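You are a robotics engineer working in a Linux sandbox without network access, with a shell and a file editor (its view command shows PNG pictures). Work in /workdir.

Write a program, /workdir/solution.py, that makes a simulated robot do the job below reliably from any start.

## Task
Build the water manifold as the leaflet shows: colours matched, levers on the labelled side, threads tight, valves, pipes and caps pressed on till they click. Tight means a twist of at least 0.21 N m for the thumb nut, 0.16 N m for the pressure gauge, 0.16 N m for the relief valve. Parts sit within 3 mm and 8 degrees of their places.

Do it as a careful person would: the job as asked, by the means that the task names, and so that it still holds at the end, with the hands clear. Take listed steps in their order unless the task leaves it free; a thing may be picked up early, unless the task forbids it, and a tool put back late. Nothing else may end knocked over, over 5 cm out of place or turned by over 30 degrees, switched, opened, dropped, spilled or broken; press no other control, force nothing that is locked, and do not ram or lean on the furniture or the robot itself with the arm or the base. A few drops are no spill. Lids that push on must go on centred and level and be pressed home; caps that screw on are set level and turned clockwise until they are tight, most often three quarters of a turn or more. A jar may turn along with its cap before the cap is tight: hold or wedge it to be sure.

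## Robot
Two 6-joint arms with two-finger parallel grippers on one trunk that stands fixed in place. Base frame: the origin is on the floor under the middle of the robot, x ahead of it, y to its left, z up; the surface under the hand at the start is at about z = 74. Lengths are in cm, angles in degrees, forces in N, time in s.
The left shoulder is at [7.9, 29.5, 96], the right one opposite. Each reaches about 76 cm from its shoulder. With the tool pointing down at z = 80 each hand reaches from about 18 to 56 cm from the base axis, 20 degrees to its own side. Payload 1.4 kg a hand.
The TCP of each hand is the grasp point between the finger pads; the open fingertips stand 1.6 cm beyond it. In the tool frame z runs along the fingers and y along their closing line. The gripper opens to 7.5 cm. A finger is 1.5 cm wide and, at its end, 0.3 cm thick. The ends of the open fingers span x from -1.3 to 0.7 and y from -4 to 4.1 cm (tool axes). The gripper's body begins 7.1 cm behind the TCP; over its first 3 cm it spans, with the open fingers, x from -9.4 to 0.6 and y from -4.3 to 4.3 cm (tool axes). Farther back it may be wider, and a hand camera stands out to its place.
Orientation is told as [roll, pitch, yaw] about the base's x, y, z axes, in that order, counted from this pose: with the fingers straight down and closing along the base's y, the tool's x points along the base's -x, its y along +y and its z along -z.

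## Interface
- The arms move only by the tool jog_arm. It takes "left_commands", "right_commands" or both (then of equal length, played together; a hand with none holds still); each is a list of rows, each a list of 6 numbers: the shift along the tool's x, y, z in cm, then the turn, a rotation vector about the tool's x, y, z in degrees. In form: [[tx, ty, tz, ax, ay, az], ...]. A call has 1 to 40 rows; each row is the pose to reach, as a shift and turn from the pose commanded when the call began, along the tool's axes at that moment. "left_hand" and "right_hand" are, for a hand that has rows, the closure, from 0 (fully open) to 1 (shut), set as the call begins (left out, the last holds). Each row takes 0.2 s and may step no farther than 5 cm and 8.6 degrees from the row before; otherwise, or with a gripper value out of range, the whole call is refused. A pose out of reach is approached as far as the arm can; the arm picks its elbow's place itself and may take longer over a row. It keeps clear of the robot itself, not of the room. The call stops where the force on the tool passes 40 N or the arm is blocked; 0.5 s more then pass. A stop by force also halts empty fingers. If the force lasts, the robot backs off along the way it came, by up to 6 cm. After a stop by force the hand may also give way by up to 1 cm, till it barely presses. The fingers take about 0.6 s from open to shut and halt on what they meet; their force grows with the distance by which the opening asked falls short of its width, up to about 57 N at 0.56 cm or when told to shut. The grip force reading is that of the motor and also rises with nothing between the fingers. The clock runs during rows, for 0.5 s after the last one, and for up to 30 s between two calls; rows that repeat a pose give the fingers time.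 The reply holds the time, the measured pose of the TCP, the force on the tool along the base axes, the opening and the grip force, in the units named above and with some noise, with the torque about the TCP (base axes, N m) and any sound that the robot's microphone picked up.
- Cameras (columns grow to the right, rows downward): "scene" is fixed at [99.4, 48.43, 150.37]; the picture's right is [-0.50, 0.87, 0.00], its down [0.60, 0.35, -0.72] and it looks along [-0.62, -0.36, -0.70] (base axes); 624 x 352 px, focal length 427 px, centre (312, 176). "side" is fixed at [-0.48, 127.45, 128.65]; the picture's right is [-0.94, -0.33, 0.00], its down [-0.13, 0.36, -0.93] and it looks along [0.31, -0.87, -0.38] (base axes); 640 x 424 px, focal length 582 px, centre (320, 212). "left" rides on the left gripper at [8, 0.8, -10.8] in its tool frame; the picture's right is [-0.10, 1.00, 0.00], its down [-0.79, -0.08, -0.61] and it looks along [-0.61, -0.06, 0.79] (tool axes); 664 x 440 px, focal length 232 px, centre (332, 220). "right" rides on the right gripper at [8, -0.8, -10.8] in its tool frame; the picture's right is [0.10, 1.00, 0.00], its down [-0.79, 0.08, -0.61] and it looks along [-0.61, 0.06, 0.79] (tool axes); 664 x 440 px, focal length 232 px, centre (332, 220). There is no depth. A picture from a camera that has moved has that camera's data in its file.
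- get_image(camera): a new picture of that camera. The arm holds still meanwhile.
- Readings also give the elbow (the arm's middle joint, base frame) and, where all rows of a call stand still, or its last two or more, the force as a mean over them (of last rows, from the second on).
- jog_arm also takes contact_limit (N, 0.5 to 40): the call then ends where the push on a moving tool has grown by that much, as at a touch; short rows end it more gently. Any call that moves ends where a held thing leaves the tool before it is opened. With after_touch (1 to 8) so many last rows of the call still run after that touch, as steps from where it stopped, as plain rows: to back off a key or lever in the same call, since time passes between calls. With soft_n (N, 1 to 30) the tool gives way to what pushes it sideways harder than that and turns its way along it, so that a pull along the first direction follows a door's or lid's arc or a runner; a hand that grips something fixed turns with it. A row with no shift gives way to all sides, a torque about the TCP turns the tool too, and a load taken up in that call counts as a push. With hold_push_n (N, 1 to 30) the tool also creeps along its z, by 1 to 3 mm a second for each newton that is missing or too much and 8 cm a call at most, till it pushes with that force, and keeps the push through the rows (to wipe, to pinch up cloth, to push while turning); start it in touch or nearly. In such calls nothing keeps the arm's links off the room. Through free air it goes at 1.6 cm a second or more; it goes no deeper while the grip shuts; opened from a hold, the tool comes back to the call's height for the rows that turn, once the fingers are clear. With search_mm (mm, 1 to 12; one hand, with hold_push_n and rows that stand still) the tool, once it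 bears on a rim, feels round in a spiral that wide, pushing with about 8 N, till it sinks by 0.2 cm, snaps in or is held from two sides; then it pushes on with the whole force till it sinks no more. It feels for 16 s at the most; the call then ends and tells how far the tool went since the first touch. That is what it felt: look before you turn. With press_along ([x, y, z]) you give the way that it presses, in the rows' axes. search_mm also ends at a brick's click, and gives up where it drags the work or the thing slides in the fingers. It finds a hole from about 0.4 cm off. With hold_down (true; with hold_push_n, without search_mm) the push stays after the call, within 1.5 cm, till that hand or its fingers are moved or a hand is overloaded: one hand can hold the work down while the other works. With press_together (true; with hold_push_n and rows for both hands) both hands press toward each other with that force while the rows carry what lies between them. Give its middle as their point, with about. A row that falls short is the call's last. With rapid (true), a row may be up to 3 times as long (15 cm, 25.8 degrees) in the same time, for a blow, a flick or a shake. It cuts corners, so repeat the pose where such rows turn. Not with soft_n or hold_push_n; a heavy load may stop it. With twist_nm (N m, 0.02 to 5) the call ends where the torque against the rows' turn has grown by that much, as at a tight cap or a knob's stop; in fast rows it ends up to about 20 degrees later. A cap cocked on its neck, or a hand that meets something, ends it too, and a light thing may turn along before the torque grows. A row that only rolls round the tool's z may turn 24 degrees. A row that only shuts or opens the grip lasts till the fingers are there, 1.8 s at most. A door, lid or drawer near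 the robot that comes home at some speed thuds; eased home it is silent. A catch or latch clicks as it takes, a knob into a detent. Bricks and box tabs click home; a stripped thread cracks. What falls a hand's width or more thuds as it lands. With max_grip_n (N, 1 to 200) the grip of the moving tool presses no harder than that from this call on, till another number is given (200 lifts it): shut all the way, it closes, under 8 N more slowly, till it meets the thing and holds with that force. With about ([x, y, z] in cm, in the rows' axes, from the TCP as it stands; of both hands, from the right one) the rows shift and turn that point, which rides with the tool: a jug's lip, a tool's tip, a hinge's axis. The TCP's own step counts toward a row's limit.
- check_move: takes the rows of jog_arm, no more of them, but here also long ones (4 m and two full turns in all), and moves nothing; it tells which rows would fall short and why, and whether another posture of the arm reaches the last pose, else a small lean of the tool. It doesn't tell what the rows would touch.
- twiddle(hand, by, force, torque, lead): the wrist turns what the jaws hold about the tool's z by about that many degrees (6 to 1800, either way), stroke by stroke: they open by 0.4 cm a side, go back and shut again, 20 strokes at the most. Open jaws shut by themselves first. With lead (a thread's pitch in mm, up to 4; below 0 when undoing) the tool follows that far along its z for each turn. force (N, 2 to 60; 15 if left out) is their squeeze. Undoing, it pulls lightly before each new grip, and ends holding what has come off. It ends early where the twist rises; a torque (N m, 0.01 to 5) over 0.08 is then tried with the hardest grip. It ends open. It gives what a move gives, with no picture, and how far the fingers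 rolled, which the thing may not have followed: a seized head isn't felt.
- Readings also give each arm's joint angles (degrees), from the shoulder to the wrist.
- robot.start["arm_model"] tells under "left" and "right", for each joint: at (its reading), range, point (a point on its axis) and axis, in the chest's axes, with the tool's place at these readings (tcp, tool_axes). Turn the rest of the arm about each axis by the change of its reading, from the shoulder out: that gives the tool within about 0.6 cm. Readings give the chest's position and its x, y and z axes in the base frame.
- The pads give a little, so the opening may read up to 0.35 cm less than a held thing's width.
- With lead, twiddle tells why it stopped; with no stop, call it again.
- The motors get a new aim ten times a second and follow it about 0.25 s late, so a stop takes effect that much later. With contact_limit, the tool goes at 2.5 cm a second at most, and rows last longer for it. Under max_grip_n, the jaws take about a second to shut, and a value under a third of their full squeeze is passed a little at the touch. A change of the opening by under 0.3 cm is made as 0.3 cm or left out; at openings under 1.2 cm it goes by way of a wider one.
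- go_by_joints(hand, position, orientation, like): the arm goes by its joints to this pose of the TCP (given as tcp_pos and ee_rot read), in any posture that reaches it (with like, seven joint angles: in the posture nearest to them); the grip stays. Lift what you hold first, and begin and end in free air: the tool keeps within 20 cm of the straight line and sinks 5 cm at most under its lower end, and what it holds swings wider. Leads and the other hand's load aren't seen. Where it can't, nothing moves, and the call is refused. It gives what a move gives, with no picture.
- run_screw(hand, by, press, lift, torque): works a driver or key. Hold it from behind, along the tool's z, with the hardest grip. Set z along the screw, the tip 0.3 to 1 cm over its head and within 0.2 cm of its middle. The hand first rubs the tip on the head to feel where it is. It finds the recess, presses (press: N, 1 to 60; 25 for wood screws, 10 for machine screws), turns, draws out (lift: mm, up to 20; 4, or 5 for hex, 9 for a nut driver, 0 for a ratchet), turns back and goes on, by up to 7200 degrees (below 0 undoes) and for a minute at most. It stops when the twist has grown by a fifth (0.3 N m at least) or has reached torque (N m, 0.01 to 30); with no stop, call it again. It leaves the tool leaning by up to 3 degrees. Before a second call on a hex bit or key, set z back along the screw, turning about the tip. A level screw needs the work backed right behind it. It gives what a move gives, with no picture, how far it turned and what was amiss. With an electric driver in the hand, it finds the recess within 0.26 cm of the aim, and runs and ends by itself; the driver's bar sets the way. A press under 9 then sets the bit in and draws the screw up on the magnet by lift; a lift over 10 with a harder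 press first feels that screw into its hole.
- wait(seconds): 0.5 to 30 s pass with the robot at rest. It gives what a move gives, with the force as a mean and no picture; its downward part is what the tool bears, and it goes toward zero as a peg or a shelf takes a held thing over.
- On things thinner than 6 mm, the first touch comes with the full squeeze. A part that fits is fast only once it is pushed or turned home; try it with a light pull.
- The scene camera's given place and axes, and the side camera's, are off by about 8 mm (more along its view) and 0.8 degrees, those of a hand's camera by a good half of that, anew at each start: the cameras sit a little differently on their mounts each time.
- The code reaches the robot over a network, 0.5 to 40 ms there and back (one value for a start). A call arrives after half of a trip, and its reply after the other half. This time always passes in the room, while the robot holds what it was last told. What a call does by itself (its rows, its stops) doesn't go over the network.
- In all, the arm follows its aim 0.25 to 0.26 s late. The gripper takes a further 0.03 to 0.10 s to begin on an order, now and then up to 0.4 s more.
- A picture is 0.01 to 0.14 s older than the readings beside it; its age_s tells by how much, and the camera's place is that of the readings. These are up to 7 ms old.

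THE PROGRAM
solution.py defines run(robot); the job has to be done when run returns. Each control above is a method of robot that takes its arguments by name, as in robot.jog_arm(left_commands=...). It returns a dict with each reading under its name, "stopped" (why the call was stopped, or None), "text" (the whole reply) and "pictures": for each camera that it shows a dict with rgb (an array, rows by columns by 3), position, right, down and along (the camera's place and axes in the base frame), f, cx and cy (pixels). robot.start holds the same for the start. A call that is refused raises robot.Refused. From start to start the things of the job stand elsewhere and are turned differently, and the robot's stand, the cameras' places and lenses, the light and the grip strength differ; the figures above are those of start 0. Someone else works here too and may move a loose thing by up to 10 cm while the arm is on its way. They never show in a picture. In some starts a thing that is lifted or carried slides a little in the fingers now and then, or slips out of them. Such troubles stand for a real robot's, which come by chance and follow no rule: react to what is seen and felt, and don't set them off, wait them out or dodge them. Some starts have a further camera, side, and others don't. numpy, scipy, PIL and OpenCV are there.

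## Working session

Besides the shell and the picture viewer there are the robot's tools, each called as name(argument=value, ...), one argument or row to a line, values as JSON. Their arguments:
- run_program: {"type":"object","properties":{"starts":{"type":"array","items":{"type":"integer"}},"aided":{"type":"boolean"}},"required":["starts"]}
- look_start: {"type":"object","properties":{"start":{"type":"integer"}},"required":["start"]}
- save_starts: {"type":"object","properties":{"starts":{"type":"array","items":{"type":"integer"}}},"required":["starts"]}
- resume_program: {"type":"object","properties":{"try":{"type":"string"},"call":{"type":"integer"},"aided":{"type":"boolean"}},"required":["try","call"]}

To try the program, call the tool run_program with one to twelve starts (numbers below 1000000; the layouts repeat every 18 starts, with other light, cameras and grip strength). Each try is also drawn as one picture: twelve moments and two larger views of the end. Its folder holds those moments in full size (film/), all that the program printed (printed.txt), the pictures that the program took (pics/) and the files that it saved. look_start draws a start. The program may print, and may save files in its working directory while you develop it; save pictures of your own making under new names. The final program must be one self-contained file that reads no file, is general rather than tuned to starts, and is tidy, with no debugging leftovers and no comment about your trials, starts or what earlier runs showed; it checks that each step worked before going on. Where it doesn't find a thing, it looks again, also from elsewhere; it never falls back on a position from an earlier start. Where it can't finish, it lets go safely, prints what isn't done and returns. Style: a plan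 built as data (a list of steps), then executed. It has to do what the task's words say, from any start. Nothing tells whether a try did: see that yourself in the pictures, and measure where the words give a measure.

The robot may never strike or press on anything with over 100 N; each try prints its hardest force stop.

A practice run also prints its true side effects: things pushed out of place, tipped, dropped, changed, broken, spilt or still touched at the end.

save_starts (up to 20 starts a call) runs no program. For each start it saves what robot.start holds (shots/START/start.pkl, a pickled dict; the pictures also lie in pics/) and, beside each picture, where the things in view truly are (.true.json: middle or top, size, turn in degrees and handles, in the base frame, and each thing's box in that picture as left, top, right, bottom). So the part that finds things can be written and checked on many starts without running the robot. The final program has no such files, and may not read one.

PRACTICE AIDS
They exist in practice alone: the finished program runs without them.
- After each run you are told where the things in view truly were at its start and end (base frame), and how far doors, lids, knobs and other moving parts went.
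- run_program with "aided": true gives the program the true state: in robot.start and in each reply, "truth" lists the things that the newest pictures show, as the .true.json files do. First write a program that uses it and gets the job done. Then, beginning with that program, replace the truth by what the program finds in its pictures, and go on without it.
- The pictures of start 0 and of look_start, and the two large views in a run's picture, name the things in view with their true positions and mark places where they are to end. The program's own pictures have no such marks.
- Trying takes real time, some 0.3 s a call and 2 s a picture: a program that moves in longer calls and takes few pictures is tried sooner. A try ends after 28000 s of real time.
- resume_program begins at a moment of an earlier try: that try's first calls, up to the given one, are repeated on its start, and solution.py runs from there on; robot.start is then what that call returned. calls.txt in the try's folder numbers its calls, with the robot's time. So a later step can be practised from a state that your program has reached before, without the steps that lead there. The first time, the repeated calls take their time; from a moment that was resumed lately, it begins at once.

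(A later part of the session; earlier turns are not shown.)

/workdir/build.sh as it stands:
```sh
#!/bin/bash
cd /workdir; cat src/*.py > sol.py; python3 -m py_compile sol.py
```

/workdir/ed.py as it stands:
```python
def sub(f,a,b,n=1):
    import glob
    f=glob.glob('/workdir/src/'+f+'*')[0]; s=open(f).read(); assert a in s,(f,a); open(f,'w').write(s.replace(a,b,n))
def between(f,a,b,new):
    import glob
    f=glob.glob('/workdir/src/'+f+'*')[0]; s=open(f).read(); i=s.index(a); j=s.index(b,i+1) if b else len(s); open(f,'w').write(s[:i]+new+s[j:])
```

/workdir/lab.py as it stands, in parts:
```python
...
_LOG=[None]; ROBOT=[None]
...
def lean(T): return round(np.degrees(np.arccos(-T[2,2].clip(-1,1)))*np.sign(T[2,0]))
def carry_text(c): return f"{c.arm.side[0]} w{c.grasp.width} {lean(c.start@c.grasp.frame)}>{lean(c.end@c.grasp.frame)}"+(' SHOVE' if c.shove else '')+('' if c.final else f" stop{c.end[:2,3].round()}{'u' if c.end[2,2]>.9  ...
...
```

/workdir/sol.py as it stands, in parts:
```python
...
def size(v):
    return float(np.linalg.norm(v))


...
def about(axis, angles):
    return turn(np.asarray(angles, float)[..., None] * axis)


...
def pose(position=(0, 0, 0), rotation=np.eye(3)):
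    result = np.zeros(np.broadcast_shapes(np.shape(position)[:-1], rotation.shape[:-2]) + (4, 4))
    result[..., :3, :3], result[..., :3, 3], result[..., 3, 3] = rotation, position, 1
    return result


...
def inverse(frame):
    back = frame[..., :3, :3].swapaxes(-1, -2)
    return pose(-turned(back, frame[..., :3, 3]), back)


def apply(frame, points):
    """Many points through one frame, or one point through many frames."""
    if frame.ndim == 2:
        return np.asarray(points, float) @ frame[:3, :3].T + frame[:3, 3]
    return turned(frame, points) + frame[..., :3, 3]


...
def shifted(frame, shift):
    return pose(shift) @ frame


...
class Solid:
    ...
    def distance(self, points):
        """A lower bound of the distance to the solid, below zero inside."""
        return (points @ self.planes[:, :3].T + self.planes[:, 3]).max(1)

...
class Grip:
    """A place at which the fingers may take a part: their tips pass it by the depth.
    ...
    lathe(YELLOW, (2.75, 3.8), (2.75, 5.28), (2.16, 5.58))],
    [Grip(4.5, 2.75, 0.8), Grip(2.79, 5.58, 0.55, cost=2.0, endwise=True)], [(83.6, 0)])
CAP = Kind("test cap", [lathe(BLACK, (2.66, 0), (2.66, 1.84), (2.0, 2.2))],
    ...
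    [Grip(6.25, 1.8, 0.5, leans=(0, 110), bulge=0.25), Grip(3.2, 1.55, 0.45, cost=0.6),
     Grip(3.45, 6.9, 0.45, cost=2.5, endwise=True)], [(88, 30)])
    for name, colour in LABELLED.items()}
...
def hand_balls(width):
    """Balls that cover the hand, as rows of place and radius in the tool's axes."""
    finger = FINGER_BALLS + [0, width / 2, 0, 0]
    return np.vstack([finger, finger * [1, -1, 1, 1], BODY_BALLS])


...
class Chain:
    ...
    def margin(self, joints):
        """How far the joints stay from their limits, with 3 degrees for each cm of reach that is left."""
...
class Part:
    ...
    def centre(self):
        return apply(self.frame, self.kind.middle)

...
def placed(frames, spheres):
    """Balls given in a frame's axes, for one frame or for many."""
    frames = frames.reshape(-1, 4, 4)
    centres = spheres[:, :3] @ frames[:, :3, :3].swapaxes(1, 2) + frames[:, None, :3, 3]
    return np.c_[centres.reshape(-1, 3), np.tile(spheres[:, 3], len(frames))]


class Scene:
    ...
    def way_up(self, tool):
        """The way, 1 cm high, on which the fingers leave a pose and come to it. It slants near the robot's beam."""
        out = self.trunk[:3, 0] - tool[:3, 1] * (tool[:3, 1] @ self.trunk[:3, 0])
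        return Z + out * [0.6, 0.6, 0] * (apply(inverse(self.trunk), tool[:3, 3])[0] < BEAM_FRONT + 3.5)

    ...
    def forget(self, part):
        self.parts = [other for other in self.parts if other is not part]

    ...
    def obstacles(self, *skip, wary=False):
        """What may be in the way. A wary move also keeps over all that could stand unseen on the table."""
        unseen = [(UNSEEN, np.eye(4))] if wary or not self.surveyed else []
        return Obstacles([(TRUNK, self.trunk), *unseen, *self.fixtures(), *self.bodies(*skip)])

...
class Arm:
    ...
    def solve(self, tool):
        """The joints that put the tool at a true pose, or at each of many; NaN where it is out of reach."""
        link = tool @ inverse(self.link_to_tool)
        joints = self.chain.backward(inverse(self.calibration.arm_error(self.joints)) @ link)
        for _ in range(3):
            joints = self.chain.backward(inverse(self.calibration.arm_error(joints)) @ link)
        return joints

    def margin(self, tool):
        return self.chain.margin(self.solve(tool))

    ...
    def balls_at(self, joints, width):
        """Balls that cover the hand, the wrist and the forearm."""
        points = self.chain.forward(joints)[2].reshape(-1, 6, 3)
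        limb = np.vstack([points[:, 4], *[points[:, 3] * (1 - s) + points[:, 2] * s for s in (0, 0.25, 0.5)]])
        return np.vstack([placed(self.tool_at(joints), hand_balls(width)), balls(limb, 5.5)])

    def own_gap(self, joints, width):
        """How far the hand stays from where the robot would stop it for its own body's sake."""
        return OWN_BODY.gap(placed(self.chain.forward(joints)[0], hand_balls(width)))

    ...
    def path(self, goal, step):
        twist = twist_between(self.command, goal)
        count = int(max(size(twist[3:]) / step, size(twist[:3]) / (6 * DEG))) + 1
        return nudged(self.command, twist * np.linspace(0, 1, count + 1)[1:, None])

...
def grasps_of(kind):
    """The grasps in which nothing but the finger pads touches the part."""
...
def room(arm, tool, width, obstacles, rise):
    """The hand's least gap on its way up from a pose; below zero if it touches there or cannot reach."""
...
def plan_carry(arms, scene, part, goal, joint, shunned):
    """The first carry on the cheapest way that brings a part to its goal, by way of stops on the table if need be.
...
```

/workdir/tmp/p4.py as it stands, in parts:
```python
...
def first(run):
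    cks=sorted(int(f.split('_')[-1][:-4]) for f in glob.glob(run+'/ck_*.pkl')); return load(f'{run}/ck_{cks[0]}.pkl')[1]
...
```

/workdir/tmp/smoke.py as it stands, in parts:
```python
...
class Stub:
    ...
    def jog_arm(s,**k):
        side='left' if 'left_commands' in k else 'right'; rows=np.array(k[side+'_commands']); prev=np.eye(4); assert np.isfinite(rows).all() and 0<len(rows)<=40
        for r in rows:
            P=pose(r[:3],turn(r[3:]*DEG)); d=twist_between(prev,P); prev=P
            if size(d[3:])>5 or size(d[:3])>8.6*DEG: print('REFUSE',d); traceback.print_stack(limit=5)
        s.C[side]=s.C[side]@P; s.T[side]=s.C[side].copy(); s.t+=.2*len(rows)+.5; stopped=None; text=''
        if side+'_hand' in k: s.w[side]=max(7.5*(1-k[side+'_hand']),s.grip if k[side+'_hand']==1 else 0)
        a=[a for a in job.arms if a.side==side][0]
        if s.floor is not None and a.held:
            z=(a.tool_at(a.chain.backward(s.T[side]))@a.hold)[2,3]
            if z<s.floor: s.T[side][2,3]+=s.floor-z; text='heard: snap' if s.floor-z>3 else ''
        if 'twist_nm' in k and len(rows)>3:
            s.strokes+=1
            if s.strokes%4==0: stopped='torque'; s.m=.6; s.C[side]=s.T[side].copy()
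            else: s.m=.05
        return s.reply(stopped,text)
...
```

View /workdir/tmp/a.png

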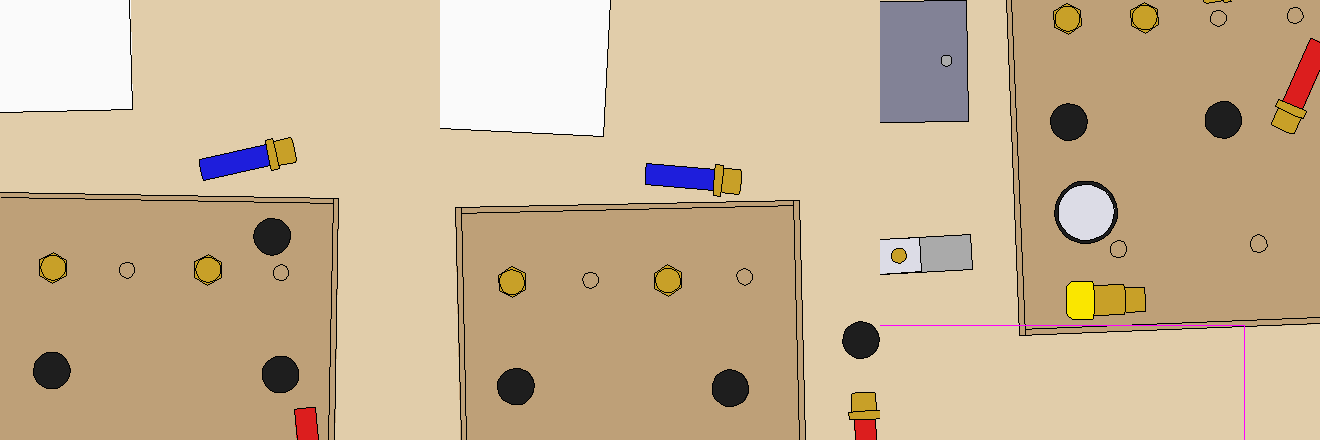

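```bash
cd /workdir && cat > tmp/far3.py <<'E'
import sys; sys.path.insert(0,'tmp')
from p4 import *
from gap import nearest
lab._LOG[0]=sys.stdout
def near(arm,sc,tool,width,skip):
    B=hand_balls(width); W=placed(tool,B); out=[]
    things=[('trunk',TRUNK,sc.trunk),*[('leaflet',*b) for b in sc.leaflet],*[('tray',TRAY+PEGS[k],f) for k,f in sc.trays.items()],*[(p.kind.name,*p.body) for p in sc.parts if p not in skip]]
    for name,solids,F in things:
        for i,s in enumerate(solids):
            d=s.distance(apply(inverse(F),W[:,:3]))-W[:,3]; k=d.argmin(); out.append((round(float(d[k]),2),f'{name}{i}',B[k,:3].round(1).tolist()))
    k=(W[:,2]-W[:,3]).argmin(); out.append((round(float(W[k,2]-W[k,3]-TABLE),2),'table'))
    return sorted(out)[:3]
for run,name,nr in [('028_start47','pipe',(60,-35)),('028_start51','pipe',(57,-37)),('028_start45','relief',(18,-32))]:
    job=first('runs/'+run); sc=job.scene; G=inverse(sc.trunk)
    p=min([p for p in sc.parts if name in p.kind.name],key=lambda p:size(apply(G,p.centre)[:2]-nr)); arm=job.arms[1]
    skip=[p]+[q for q in sc.parts if q.kind in (GAUGE,NUT,SPACER,BAR) or name=='pipe' and ('valve' in q.kind.name)]
    print(run,[(q.kind.name,apply(G,q.centre).round()) for q in sc.parts if 'pipe' in q.kind.name])
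    rows=[]
    for g in grasps_of(p.kind):
      if g.width<5: continue
      for st in p.frame@pose(rotation=about(Z,np.arange(72)*5*DEG)):
        t=st@g.frame
        if abs(t[2,1])<.2 and t[2,2]<-.7:
            j=arm.solve(shifted(t,[0*Z,5*sc.way_up(t)])); m=(arm.chain.margin(j)/DEG).round(1)
            if m.min()>0: rows.append((lean(t),m,round(arm.own_gap(j,g.span+.8),2),near(arm,sc,t,min(g.span+.8,7.5),skip)))
    for r in sorted(rows,key=lambda r:r[0]): print('   ',*r)
E
./py tmp/far3.py
```

```text
028_start47 [('blue pipe', array([ 60., -35.,  75.])), ('red pipe', array([ 39., -39.,  75.])), ('white pipe', array([ 53., -21.,  78.])), ('green pipe', array([ 52., -32.,  78.]))]
    -45 [39.6 38.6] 1.5 [(-2.02, 'test cap0', [8.7, 0.0, -11.6]), (-0.56, 'green pipe2', [0.7, 4.8, -9.0]), (-0.28, 'table')]
    -40 [34.3 32.9] 1.5 [(-0.69, 'test cap0', [8.7, 0.0, -11.6]), (-0.25, 'table'), (-0.06, 'green pipe2', [0.7, 4.8, -9.0])]
    -35 [28.6 26.9] 1.5 [(-0.21, 'table'), (0.24, 'tray1', [0.5, 4.3, -0.3]), (0.54, 'green pipe2', [0.7, 4.8, -9.0])]
    -30 [22.6 20.7] 1.5 [(-0.17, 'table'), (0.3, 'tray1', [0.5, 4.3, -0.3]), (0.66, 'tray0', [0.7, 3.8, 0.4])]
    -25 [16.5 14.5] 1.5 [(-0.12, 'table'), (0.38, 'tray1', [0.5, 4.3, -0.3]), (0.69, 'tray0', [0.7, 3.8, 0.4])]
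    -20 [10.2  8.1] 1.5 [(-0.06, 'table'), (0.49, 'tray1', [0.5, 4.3, -0.3]), (0.73, 'tray0', [0.7, 3.8, 0.4])]
    -15 [3.9 1.8] 1.5 [(0.0, 'table'), (0.59, 'tray1', [0.5, 4.3, -0.3]), (0.82, 'tray0', [0.5, 4.2, 0.6])]
028_start51 [('red pipe', array([ 38., -50.,  75.])), ('green pipe', array([ 50., -36.,  78.])), ('blue pipe', array([ 57., -37.,  75.])), ('white pipe', array([ 49., -24.,  78.]))]
    -45 [50.1 49.2] 1.5 [(-0.88, 'green pipe2', [0.7, 0.8, -7.9]), (-0.32, 'table'), (-0.11, 'tray1', [0.7, -3.8, -0.1])]
    -40 [44.5 43.1] 1.5 [(-0.38, 'green pipe2', [0.7, 0.8, -7.9]), (-0.29, 'table'), (0.02, 'tray1', [0.7, -3.8, -0.1])]
    -35 [38.4 36.8] 1.5 [(-0.25, 'table'), (0.09, 'tray1', [0.5, -4.3, 0.1]), (0.28, 'green pipe2', [0.7, 0.8, -7.9])]
    -30 [32.1 30.3] 1.5 [(-0.2, 'table'), (0.16, 'tray1', [0.5, -4.3, 0.1]), (0.56, 'tray0', [0.5, -4.1, 1.0])]
    -25 [25.7 23.6] 1.5 [(-0.15, 'table'), (0.22, 'tray1', [0.7, -3.8, 0.4]), (0.54, 'tray0', [0.5, -4.1, 1.0])]
    -20 [19. 17.] 1.5 [(-0.1, 'table'), (0.26, 'tray1', [0.7, -3.8, 0.4]), (0.53, 'tray0', [0.5, -4.1, 1.0])]
    -15 [12.4 10.3] 1.5 [(-0.03, 'table'), (0.3, 'tray1', [0.7, -3.8, 0.4]), (0.53, 'tray0', [0.5, -4.1, 1.0])]
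    -10 [5.7 3.7] 1.5 [(0.04, 'table'), (0.35, 'tray1', [0.7, -3.8, 0.4]), (0.56, 'tray0', [0.5, -4.1, 1.0])]
028_start45 [('red pipe', array([ 34., -47.,  75.])), ('white pipe', array([ 39., -30.,  78.])), ('green pipe', array([ 41., -43.,  75.])), ('blue pipe', array([ 39., -35.,  78.]))]
    -16 [ 4.  15.9] -4.67 [(-3.65, 'trunk3', [8.7, 0.0, -11.6]), (-3.25, 'trunk0', [8.7, 0.0, -11.6]), (0.28, 'tray0', [0.6, -3.2, 1.6])]
    -12 [ 8.3 19.9] -4.8 [(-4.54, 'trunk3', [8.7, 0.0, -11.6]), (-2.25, 'trunk0', [8.7, 0.0, -11.6]), (0.34, 'tray0', [0.6, -3.2, 1.6])]
    -8 [12.7 24. ] -5.14 [(-3.92, 'trunk3', [8.7, 0.0, -11.6]), (-1.34, 'trunk0', [8.7, 0.0, -11.6]), (0.42, 'tray0', [0.6, -3.2, 1.6])]
    -6 [17.1 28.1] -4.47 [(-3.23, 'trunk3', [8.7, 0.0, -11.6]), (-0.51, 'trunk0', [8.7, 0.0, -11.6]), (0.49, 'tray0', [0.6, -3.2, 1.6])]
    8 [21.5 32.2] -3.69 [(-2.5, 'trunk3', [8.7, 0.0, -11.6]), (0.21, 'trunk0', [8.7, 0.0, -11.6]), (0.45, 'tray0', [-0.7, -3.2, 1.6])]
    12 [26.  36.3] -2.64 [(-1.76, 'trunk3', [8.7, 0.0, -11.6]), (0.42, 'tray0', [-0.7, -3.2, 1.6]), (0.82, 'table')]
    16 [30.4 39.8] -1.55 [(-0.58, 'trunk3', [8.7, 0.0, -11.6]), (0.39, 'tray0', [-0.7, -3.2, 1.6]), (0.79, 'table')]
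    21 [34.9 35.9] -0.43 [(0.37, 'tray0', [-0.7, -3.2, 1.6]), (0.66, 'trunk3', [8.7, 0.0, -11.6]), (0.77, 'table')]
    26 [39.4 31.8] 0.39 [(0.35, 'tray0', [-0.7, -3.2, 1.6]), (0.75, 'table'), (0.81, 'tray2', [0.6, -3.2, 1.6])]
    31 [42.2 27.8] 0.36 [(0.33, 'tray0', [-0.7, -3.2, 1.6]), (0.7, 'test cap0', [-9.4, 3.2, -5.2]), (0.73, 'table')]
    36 [37.6 23.7] 0.44 [(-0.12, 'test cap0', [-9.4, 2.4, -6.4]), (0.32, 'tray0', [-0.7, -3.2, 1.6]), (0.72, 'table')]
    40 [33.  19.6] 0.44 [(-0.65, 'test cap0', [-9.4, 2.4, -6.4]), (-0.47, 'tray0', [-9.4, -4.4, -5.2]), (-0.07, 'table')]
    45 [28.5 15.5] 0.53 [(-1.16, 'test cap0', [-9.4, 2.4, -7.9]), (-1.02, 'table'), (-0.58, 'tray0', [-9.4, -4.8, -6.4])]
```

```bash
cd /workdir && cat > tmp/far4.py <<'E'
import sys; sys.path.insert(0,'tmp')
from p4 import *
lab._LOG[0]=sys.stdout
job=first('runs/028_start45'); sc=job.scene; G=inverse(sc.trunk); arm=job.arms[1]
p=[p for p in sc.parts if p.kind is RELIEF][0]
sc.parts=[q for q in sc.parts if q.kind not in (GAUGE,NUT,SPACER,BAR)]
print([(q.kind.name,apply(G,q.centre).round()) for q in sc.parts])
for g in grasps_of(p.kind):
  if g.width<5: continue
  for st in p.frame@pose(rotation=about(Z,np.arange(72)*5*DEG)):
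    t=st@g.frame
    if abs(t[2,1])<.2 and 20<lean(t)<33:
        j=arm.solve(t)
        if arm.chain.margin(j)<0: continue
        B=arm.balls_at(j,g.span+.8); up=sc.way_up(t); print(lean(t),g.span,'room',room(arm,t,g.span+.8,sc.obstacles(p),5.),'limb',apply(G,B[-4:,:3]).round().tolist())
        for q in sc.parts:
            if q is not p:
                for h in (0,2.5,5):
                    d=np.min([s.distance(apply(inverse(q.frame),B[:,:3]+h*up)) for s in q.kind.solids],0)-B[:,3]
                    if d.min()<.8: print('    ',q.kind.name,h,d.min().round(2),d.argmin()-len(B),apply(G,B[d.argmin(),:3]))
E
./py tmp/far4.py
```

```text
[('white lever valve', array([38., 18., 77.])), ('green lever valve', array([32., 29., 76.])), ('red lever valve', array([46., 31., 75.])), ('blue lever valve', array([39., 38., 77.])), ('relief valve', array([ 18., -32.,  76.])), ('red pipe', array([ 34., -47.,  75.])), ('test cap', array([ 48., -44.,  75.])), ('test cap', array([ 31., -41.,  75.])), ('test cap', array([ 31., -30.,  76.])), ('white pipe', array([ 39., -30.,  78.])), ('green pipe', array([ 41., -43.,  75.])), ('blue pipe', array([ 39., -35.,  78.])), ('test cap', array([ 26., -55.,  75.]))]
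21 5.5799999999992105 room -1.0 limb [[33.0, -34.0, 89.0], [33.0, -34.0, 97.0], [30.0, -34.0, 103.0], [27.0, -33.0, 109.0]]
26 5.5799999999992105 room 1.0 limb [[35.0, -34.0, 88.0], [35.0, -34.0, 96.0], [32.0, -34.0, 102.0], [29.0, -33.0, 107.0]]
31 5.5799999999992105 room -1.0 limb [[36.0, -34.0, 87.0], [36.0, -34.0, 95.0], [33.0, -33.0, 101.0], [31.0, -33.0, 106.0]]
     test cap 0 0.7 -449 [ 29.19 -29.2   77.  ]
     blue pipe 0 -0.01 -4 [ 35.59 -33.62  86.54]
```

```bash
cd /workdir && ./py - <<'E'
from ed import *
sub('25','Grip(2.79, 5.58, 0.55, cost=2.0, endwise=True)], [(83.6, 0)])','Grip(2.79, 5.58, 0.55, (0, 5, 10), cost=2.0, endwise=True)], [(83.6, 0)])')
sub('25','''     Grip(3.45, 6.9, 0.45, cost=2.5, endwise=True)], [(88, 30)])''','''     Grip(3.45, 6.9, 0.15, (0, 5, 10), cost=2.5, endwise=True)], [(88, 30)])''')
E
./build.sh; (./py tmp/p2.py '028_start4[57]' '028_start51' > tmp/p2a.txt 2>&1 &) ; timeout 500 ./py tmp/smoke.py 2>&1 | tail -20; cat tmp/p2a.txt
```

```text
    ~~~~~~~~^^^^^^^^^
  File "/workdir/sol.py", line 2506, in fit
    fast = joint.fasten(arm, descent, fresh)
  File "/workdir/sol.py", line 2200, in fasten
    screw.regrip()
    ~~~~~~~~~~~~^^
  File "/workdir/sol.py", line 2266, in regrip
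    if self.turn_to(self.first, width=self.opening, twist_nm=0.4 + max(self.arm.moment[2], 0))["stopped"]:
       ~~~~~~~~~~~~^^^^^^^^^^^^^^^^^^^^^^^^^^^^^^^^^^^^^^^^^^^^^^^^^^^^^^^^^^^^^^^^^^^^^^^^^^^
  File "/workdir/sol.py", line 2247, in turn_to
    reply = arm.play(poses[1:] if width is None else [arm.command, *poses], width, **options)
  File "/workdir/sol.py", line 1236, in play
    reply = self.take(self.robot.jog_arm(**{f"{self.side}_commands": rows}, **options))
  File "/workdir/sol.py", line 1169, in take
    log_force(self, reading("ft_force"), reply)
    ~~~~~~~~~^^^^^^^^^^^^^^^^^^^^^^^^^^^^^^^^^^
  File "/workdir/lab.py", line 52, in log_force
    if r.get('time',0)>CAP_S[0]: raise TimeUp()
                                 ^^^^^^^^^^^^^^
lab.TimeUp
```

```bash
cd /workdir && sed -i "s/if 'twist_nm' in k and len(rows)>3:/if k.get('twist_nm',1)<.35 and len(rows)>3:/" tmp/smoke.py && timeout 550 ./py tmp/smoke.py 2>&1 | tail -20; cat tmp/p2a.txt
```

```text
spacer at the inlet end 65 77
bar 95 108
thumb nut at the inlet end 197 251
pressure gauge 237 338
relief valve 319 465
valve 2: the red lever valve had to be pushed into the open first
valve 2: no red lever valve is to be seen
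valve 2: no red lever valve is to be seen
valve 1 802 1243
pipe 1: the blue pipe is not home yet
pipe 2: the red pipe is not home yet
pipe 1 969 1430
cap 1 1125 1606
19
028_start45 [35.41 -5.62] []
   spacer at the far end up[19. 30.] l w2.17 20>20 stop[26.  3.]u | r w2.17 -5>-5 2
   thumb nut at the far end up[26. 35.] l w2.72 5>5 stop[24.  4.]u | r w2.72 10>10 4
   relief valve ly[ 18. -32.] r w5.58 26>-8 stop[27. -5.] | l w2.75 11>11 stop[24. -8.] | l w2.75 -39>45 stop[26.  9.]u | r w2.75 -5>-5 10
   valve 2 ly[46. 31.] l w5.0 -22>-22 stop[25. -8.] | r w3.49 -40>50 stop[ 25. -10.]u | r w3.42 -5>-5 10
   valve 4 ly[32. 29.] l w3.49 0>0 stop[25.  6.] | r w3.49 -45>45 stop[ 25. -10.]u | r w3.42 -5>-5 10
   pipe 2 ly[ 34. -47.] r w1.55 -38>50 1
   pipe 4 ly[ 41. -43.] r w1.55 -38>50 1
   hops 28 cpu 43 rss 132
028_start47 [50.01  3.22] []
   spacer at the far end up[32. 52.] l w2.17 -40>-40 0
   thumb nut at the far end up[40. 53.] l w2.72 -5>-5 stop[31.  9.]u | r w2.72 -20>-20 3
   relief valve ly[ 33. -36.] r w2.75 34>-50 stop[31.  9.]u | r w2.75 -20>-20 1
   valve 1 ly[49. 45.] l w3.49 -45>45 stop[40. 14.]u | l w2.34 -20>-20 3
   valve 2 ly[62. 31.] l w3.49 -45>45 stop[40. 14.]u | l w2.34 -20>-20 3
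   valve 4 ly[56. 41.] l w5.0 -18>-18 stop[43.  5.] | l w3.49 -45>45 stop[31.  9.]u | r w2.34 -20>-20 7
   pipe 1 ly[ 60. -35.] r w6.9 -25>5 stop[38.  8.] | l w1.8 38>-50 3
   pipe 2 ly[ 39. -39.] r w6.9 -2>2 stop[38.  8.] | l w1.8 38>-50 3
   cap 1 up[ 45. -21.] l w2.66 -40>-40 0
   cap 2 up[ 33. -29.] r w2.66 0>0 stop[31. -7.]u | l w2.66 -20>-20 2
   cap 3 up[ 55. -37.] r w2.66 -15>-15 stop[31. -7.]u | l w2.66 -25>-25 2
   hops 29 cpu 29 rss 132
028_start51 [45.93 -0.2 ] []
   spacer at the far end up[28. 33.] l w2.17 5>5 stop[35.  4.]u | r w2.17 -5>-5 2
   bar up[30. -1.] r w5.97 0>0 stop[32. -1.]u | r w5.97 -15>-15 0
   thumb nut at the far end up[35. 46.] l w2.72 -5>-5 stop[28. -6.]u | r w2.72 15>15 4
   relief valve ly[ 29. -40.] r w5.58 8>8 stop[27. -4.] | r w2.75 34>-50 stop[34. -1.]u | r w2.75 -10>-10 3
   valve 1 ly[45. 35.] l w3.49 -30>-30 stop[30. 11.] | r w3.49 -45>45 stop[28. -6.]u | l w3.42 -10>-10 7
   valve 2 ly[56. 41.] l w5.0 -18>-18 stop[42. 34.] | l w3.49 -40>50 stop[35.  8.]u | l w2.34 -20>-20 7
   valve 3 ly[58. 34.] l w3.49 -45>45 stop[30.  9.]u | r w2.34 -15>-15 3
   valve 4 up[44. 43.] l w2.34 0>0 stop[30. -0.]u | r w2.34 -15>-15 3
   pipe 1 ly[ 57. -37.] r w6.9 -20>-5 stop[32. 12.] | l w1.8 38>-50 3
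   pipe 2 ly[ 38. -50.] r w1.8 13>-75 1
   cap 1 up[ 42. -25.] r w2.66 0>0 stop[28. -6.]u | l w2.66 -20>-20 2
   hops 32 cpu 37 rss 132
```

```bash
cd /workdir && cat > tmp/p6.py <<'E'
import sys; sys.path.insert(0,'tmp')
from p4 import *
lab._LOG[0]=sys.stdout
for run in sys.argv[1:]:
  job=first('runs/'+run); sc=job.scene
  for kind,joint in [(NUT,NUT_THREAD),(CAP,CAP_FIT),(GAUGE,STUB_THREAD),(SPACER,SLEEVE_ON_STUD)]:
    for r in kind.rests[1:]:
        p=Part(kind,shifted(pose(rotation=about(Z,.7))@r,apply(sc.plate,(-8,6,0)))); sc.parts.append(p); goal=sc.plate@pose((0,-11,6)); out=[]; t=time.process_time()
        try:
            for hop in range(7):
                c=plan_carry(job.arms,sc,p,goal,joint,[]); out.append(carry_text(c)+' t%d'%np.degrees(np.arccos(c.end[2,2].clip(-1,1)))); p.frame=c.end
                if c.final: break
                best=max(kind.rests,key=lambda q:q[2,2]*c.end[2,2]+np.hypot(*q[2,:2])*np.hypot(*c.end[2,:2]))
                if abs(best[2,2]-c.end[2,2])>.001: p.frame=shifted(pose(rotation=about(Z,math.atan2(c.end[1,2],c.end[0,2])))@best,[*p.centre[:2],TABLE])
            else: out.append('LOOP')
        except Trouble as e: out.append('FAIL')
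        print(run[-2:],kind.name,round(np.degrees(np.arccos(r[2,2]))),' | '.join(out),round(time.process_time()-t)); sc.forget(p)
E
(./py tmp/p6.py 028_start45 > tmp/p6a.txt 2>&1 &); ./py tmp/p6.py 028_start47; sleep 5; cat tmp/p6a.txt
```

```text
47 thumb nut 180 l w2.72 30>-50 stop[40. 28.] t99 | l w2.72 25>-65 t0 9
47 thumb nut 90 l w2.72 10>-34 stop[43.  5.] t45 | r w2.72 26>-20 t0 4
47 thumb nut 46 l w2.72 16>-30 t0 0
47 test cap 90 l w2.66 0>0 stop[31. 10.] t89 | r w2.66 -45>45 t0 7
47 test cap 180 l w2.66 30>-50 stop[39. 28.] t99 | l w2.66 25>-65 t0 7
47 pressure gauge 180 l w4.55 -45>35 stop[42. 38.] t99 | l w4.55 -45>45 stop[31.  9.]u t0 | r w4.55 -20>-20 t0 11
47 pressure gauge 90 l w4.55 15>-75 t0 4
47 pressure gauge 63 l w4.55 13>-50 stop[31. -7.]u t0 | r w4.55 -20>-20 t0 4
47 spacer sleeve 90 l w2.17 0>0 stop[31. 10.] t89 | l w2.17 35>-55 t0 3
45 thumb nut 180 r w2.72 30>-50 stop[31. -9.] t99 | r w2.72 5>-39 stop[31. -9.] t45 | r w2.72 26>-20 t0 11
45 thumb nut 90 r w2.72 10>-34 stop[25. -6.] t45 | r w2.72 26>-20 t0 4
45 thumb nut 46 r w2.72 16>-30 t0 0
45 test cap 90 l w2.66 -25>65 t0 3
45 test cap 180 l w2.66 30>-50 stop[32. -8.] t99 | r w2.66 -30>60 t0 8
45 pressure gauge 180 l w4.55 30>-50 stop[35.  5.] t99 | r w4.55 -45>45 stop[ 31. -15.]u t0 | r w4.55 0>0 t0 8
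45 pressure gauge 90 l w4.55 -45>45 stop[31. -6.]u t0 | r w4.55 0>0 t0 3
45 pressure gauge 63 r w4.55 13>-50 stop[31. -6.]u t0 | r w4.55 0>0 t0 3
45 spacer sleeve 90 l w2.17 -25>65 t0 0
```

```bash
cd /workdir && cat solution.py && cat drops.txt
```

```text
import sys; sys.path.insert(0,"/workdir")
import lab
def run(robot):
    lab.main(robot)
54 58 65
```

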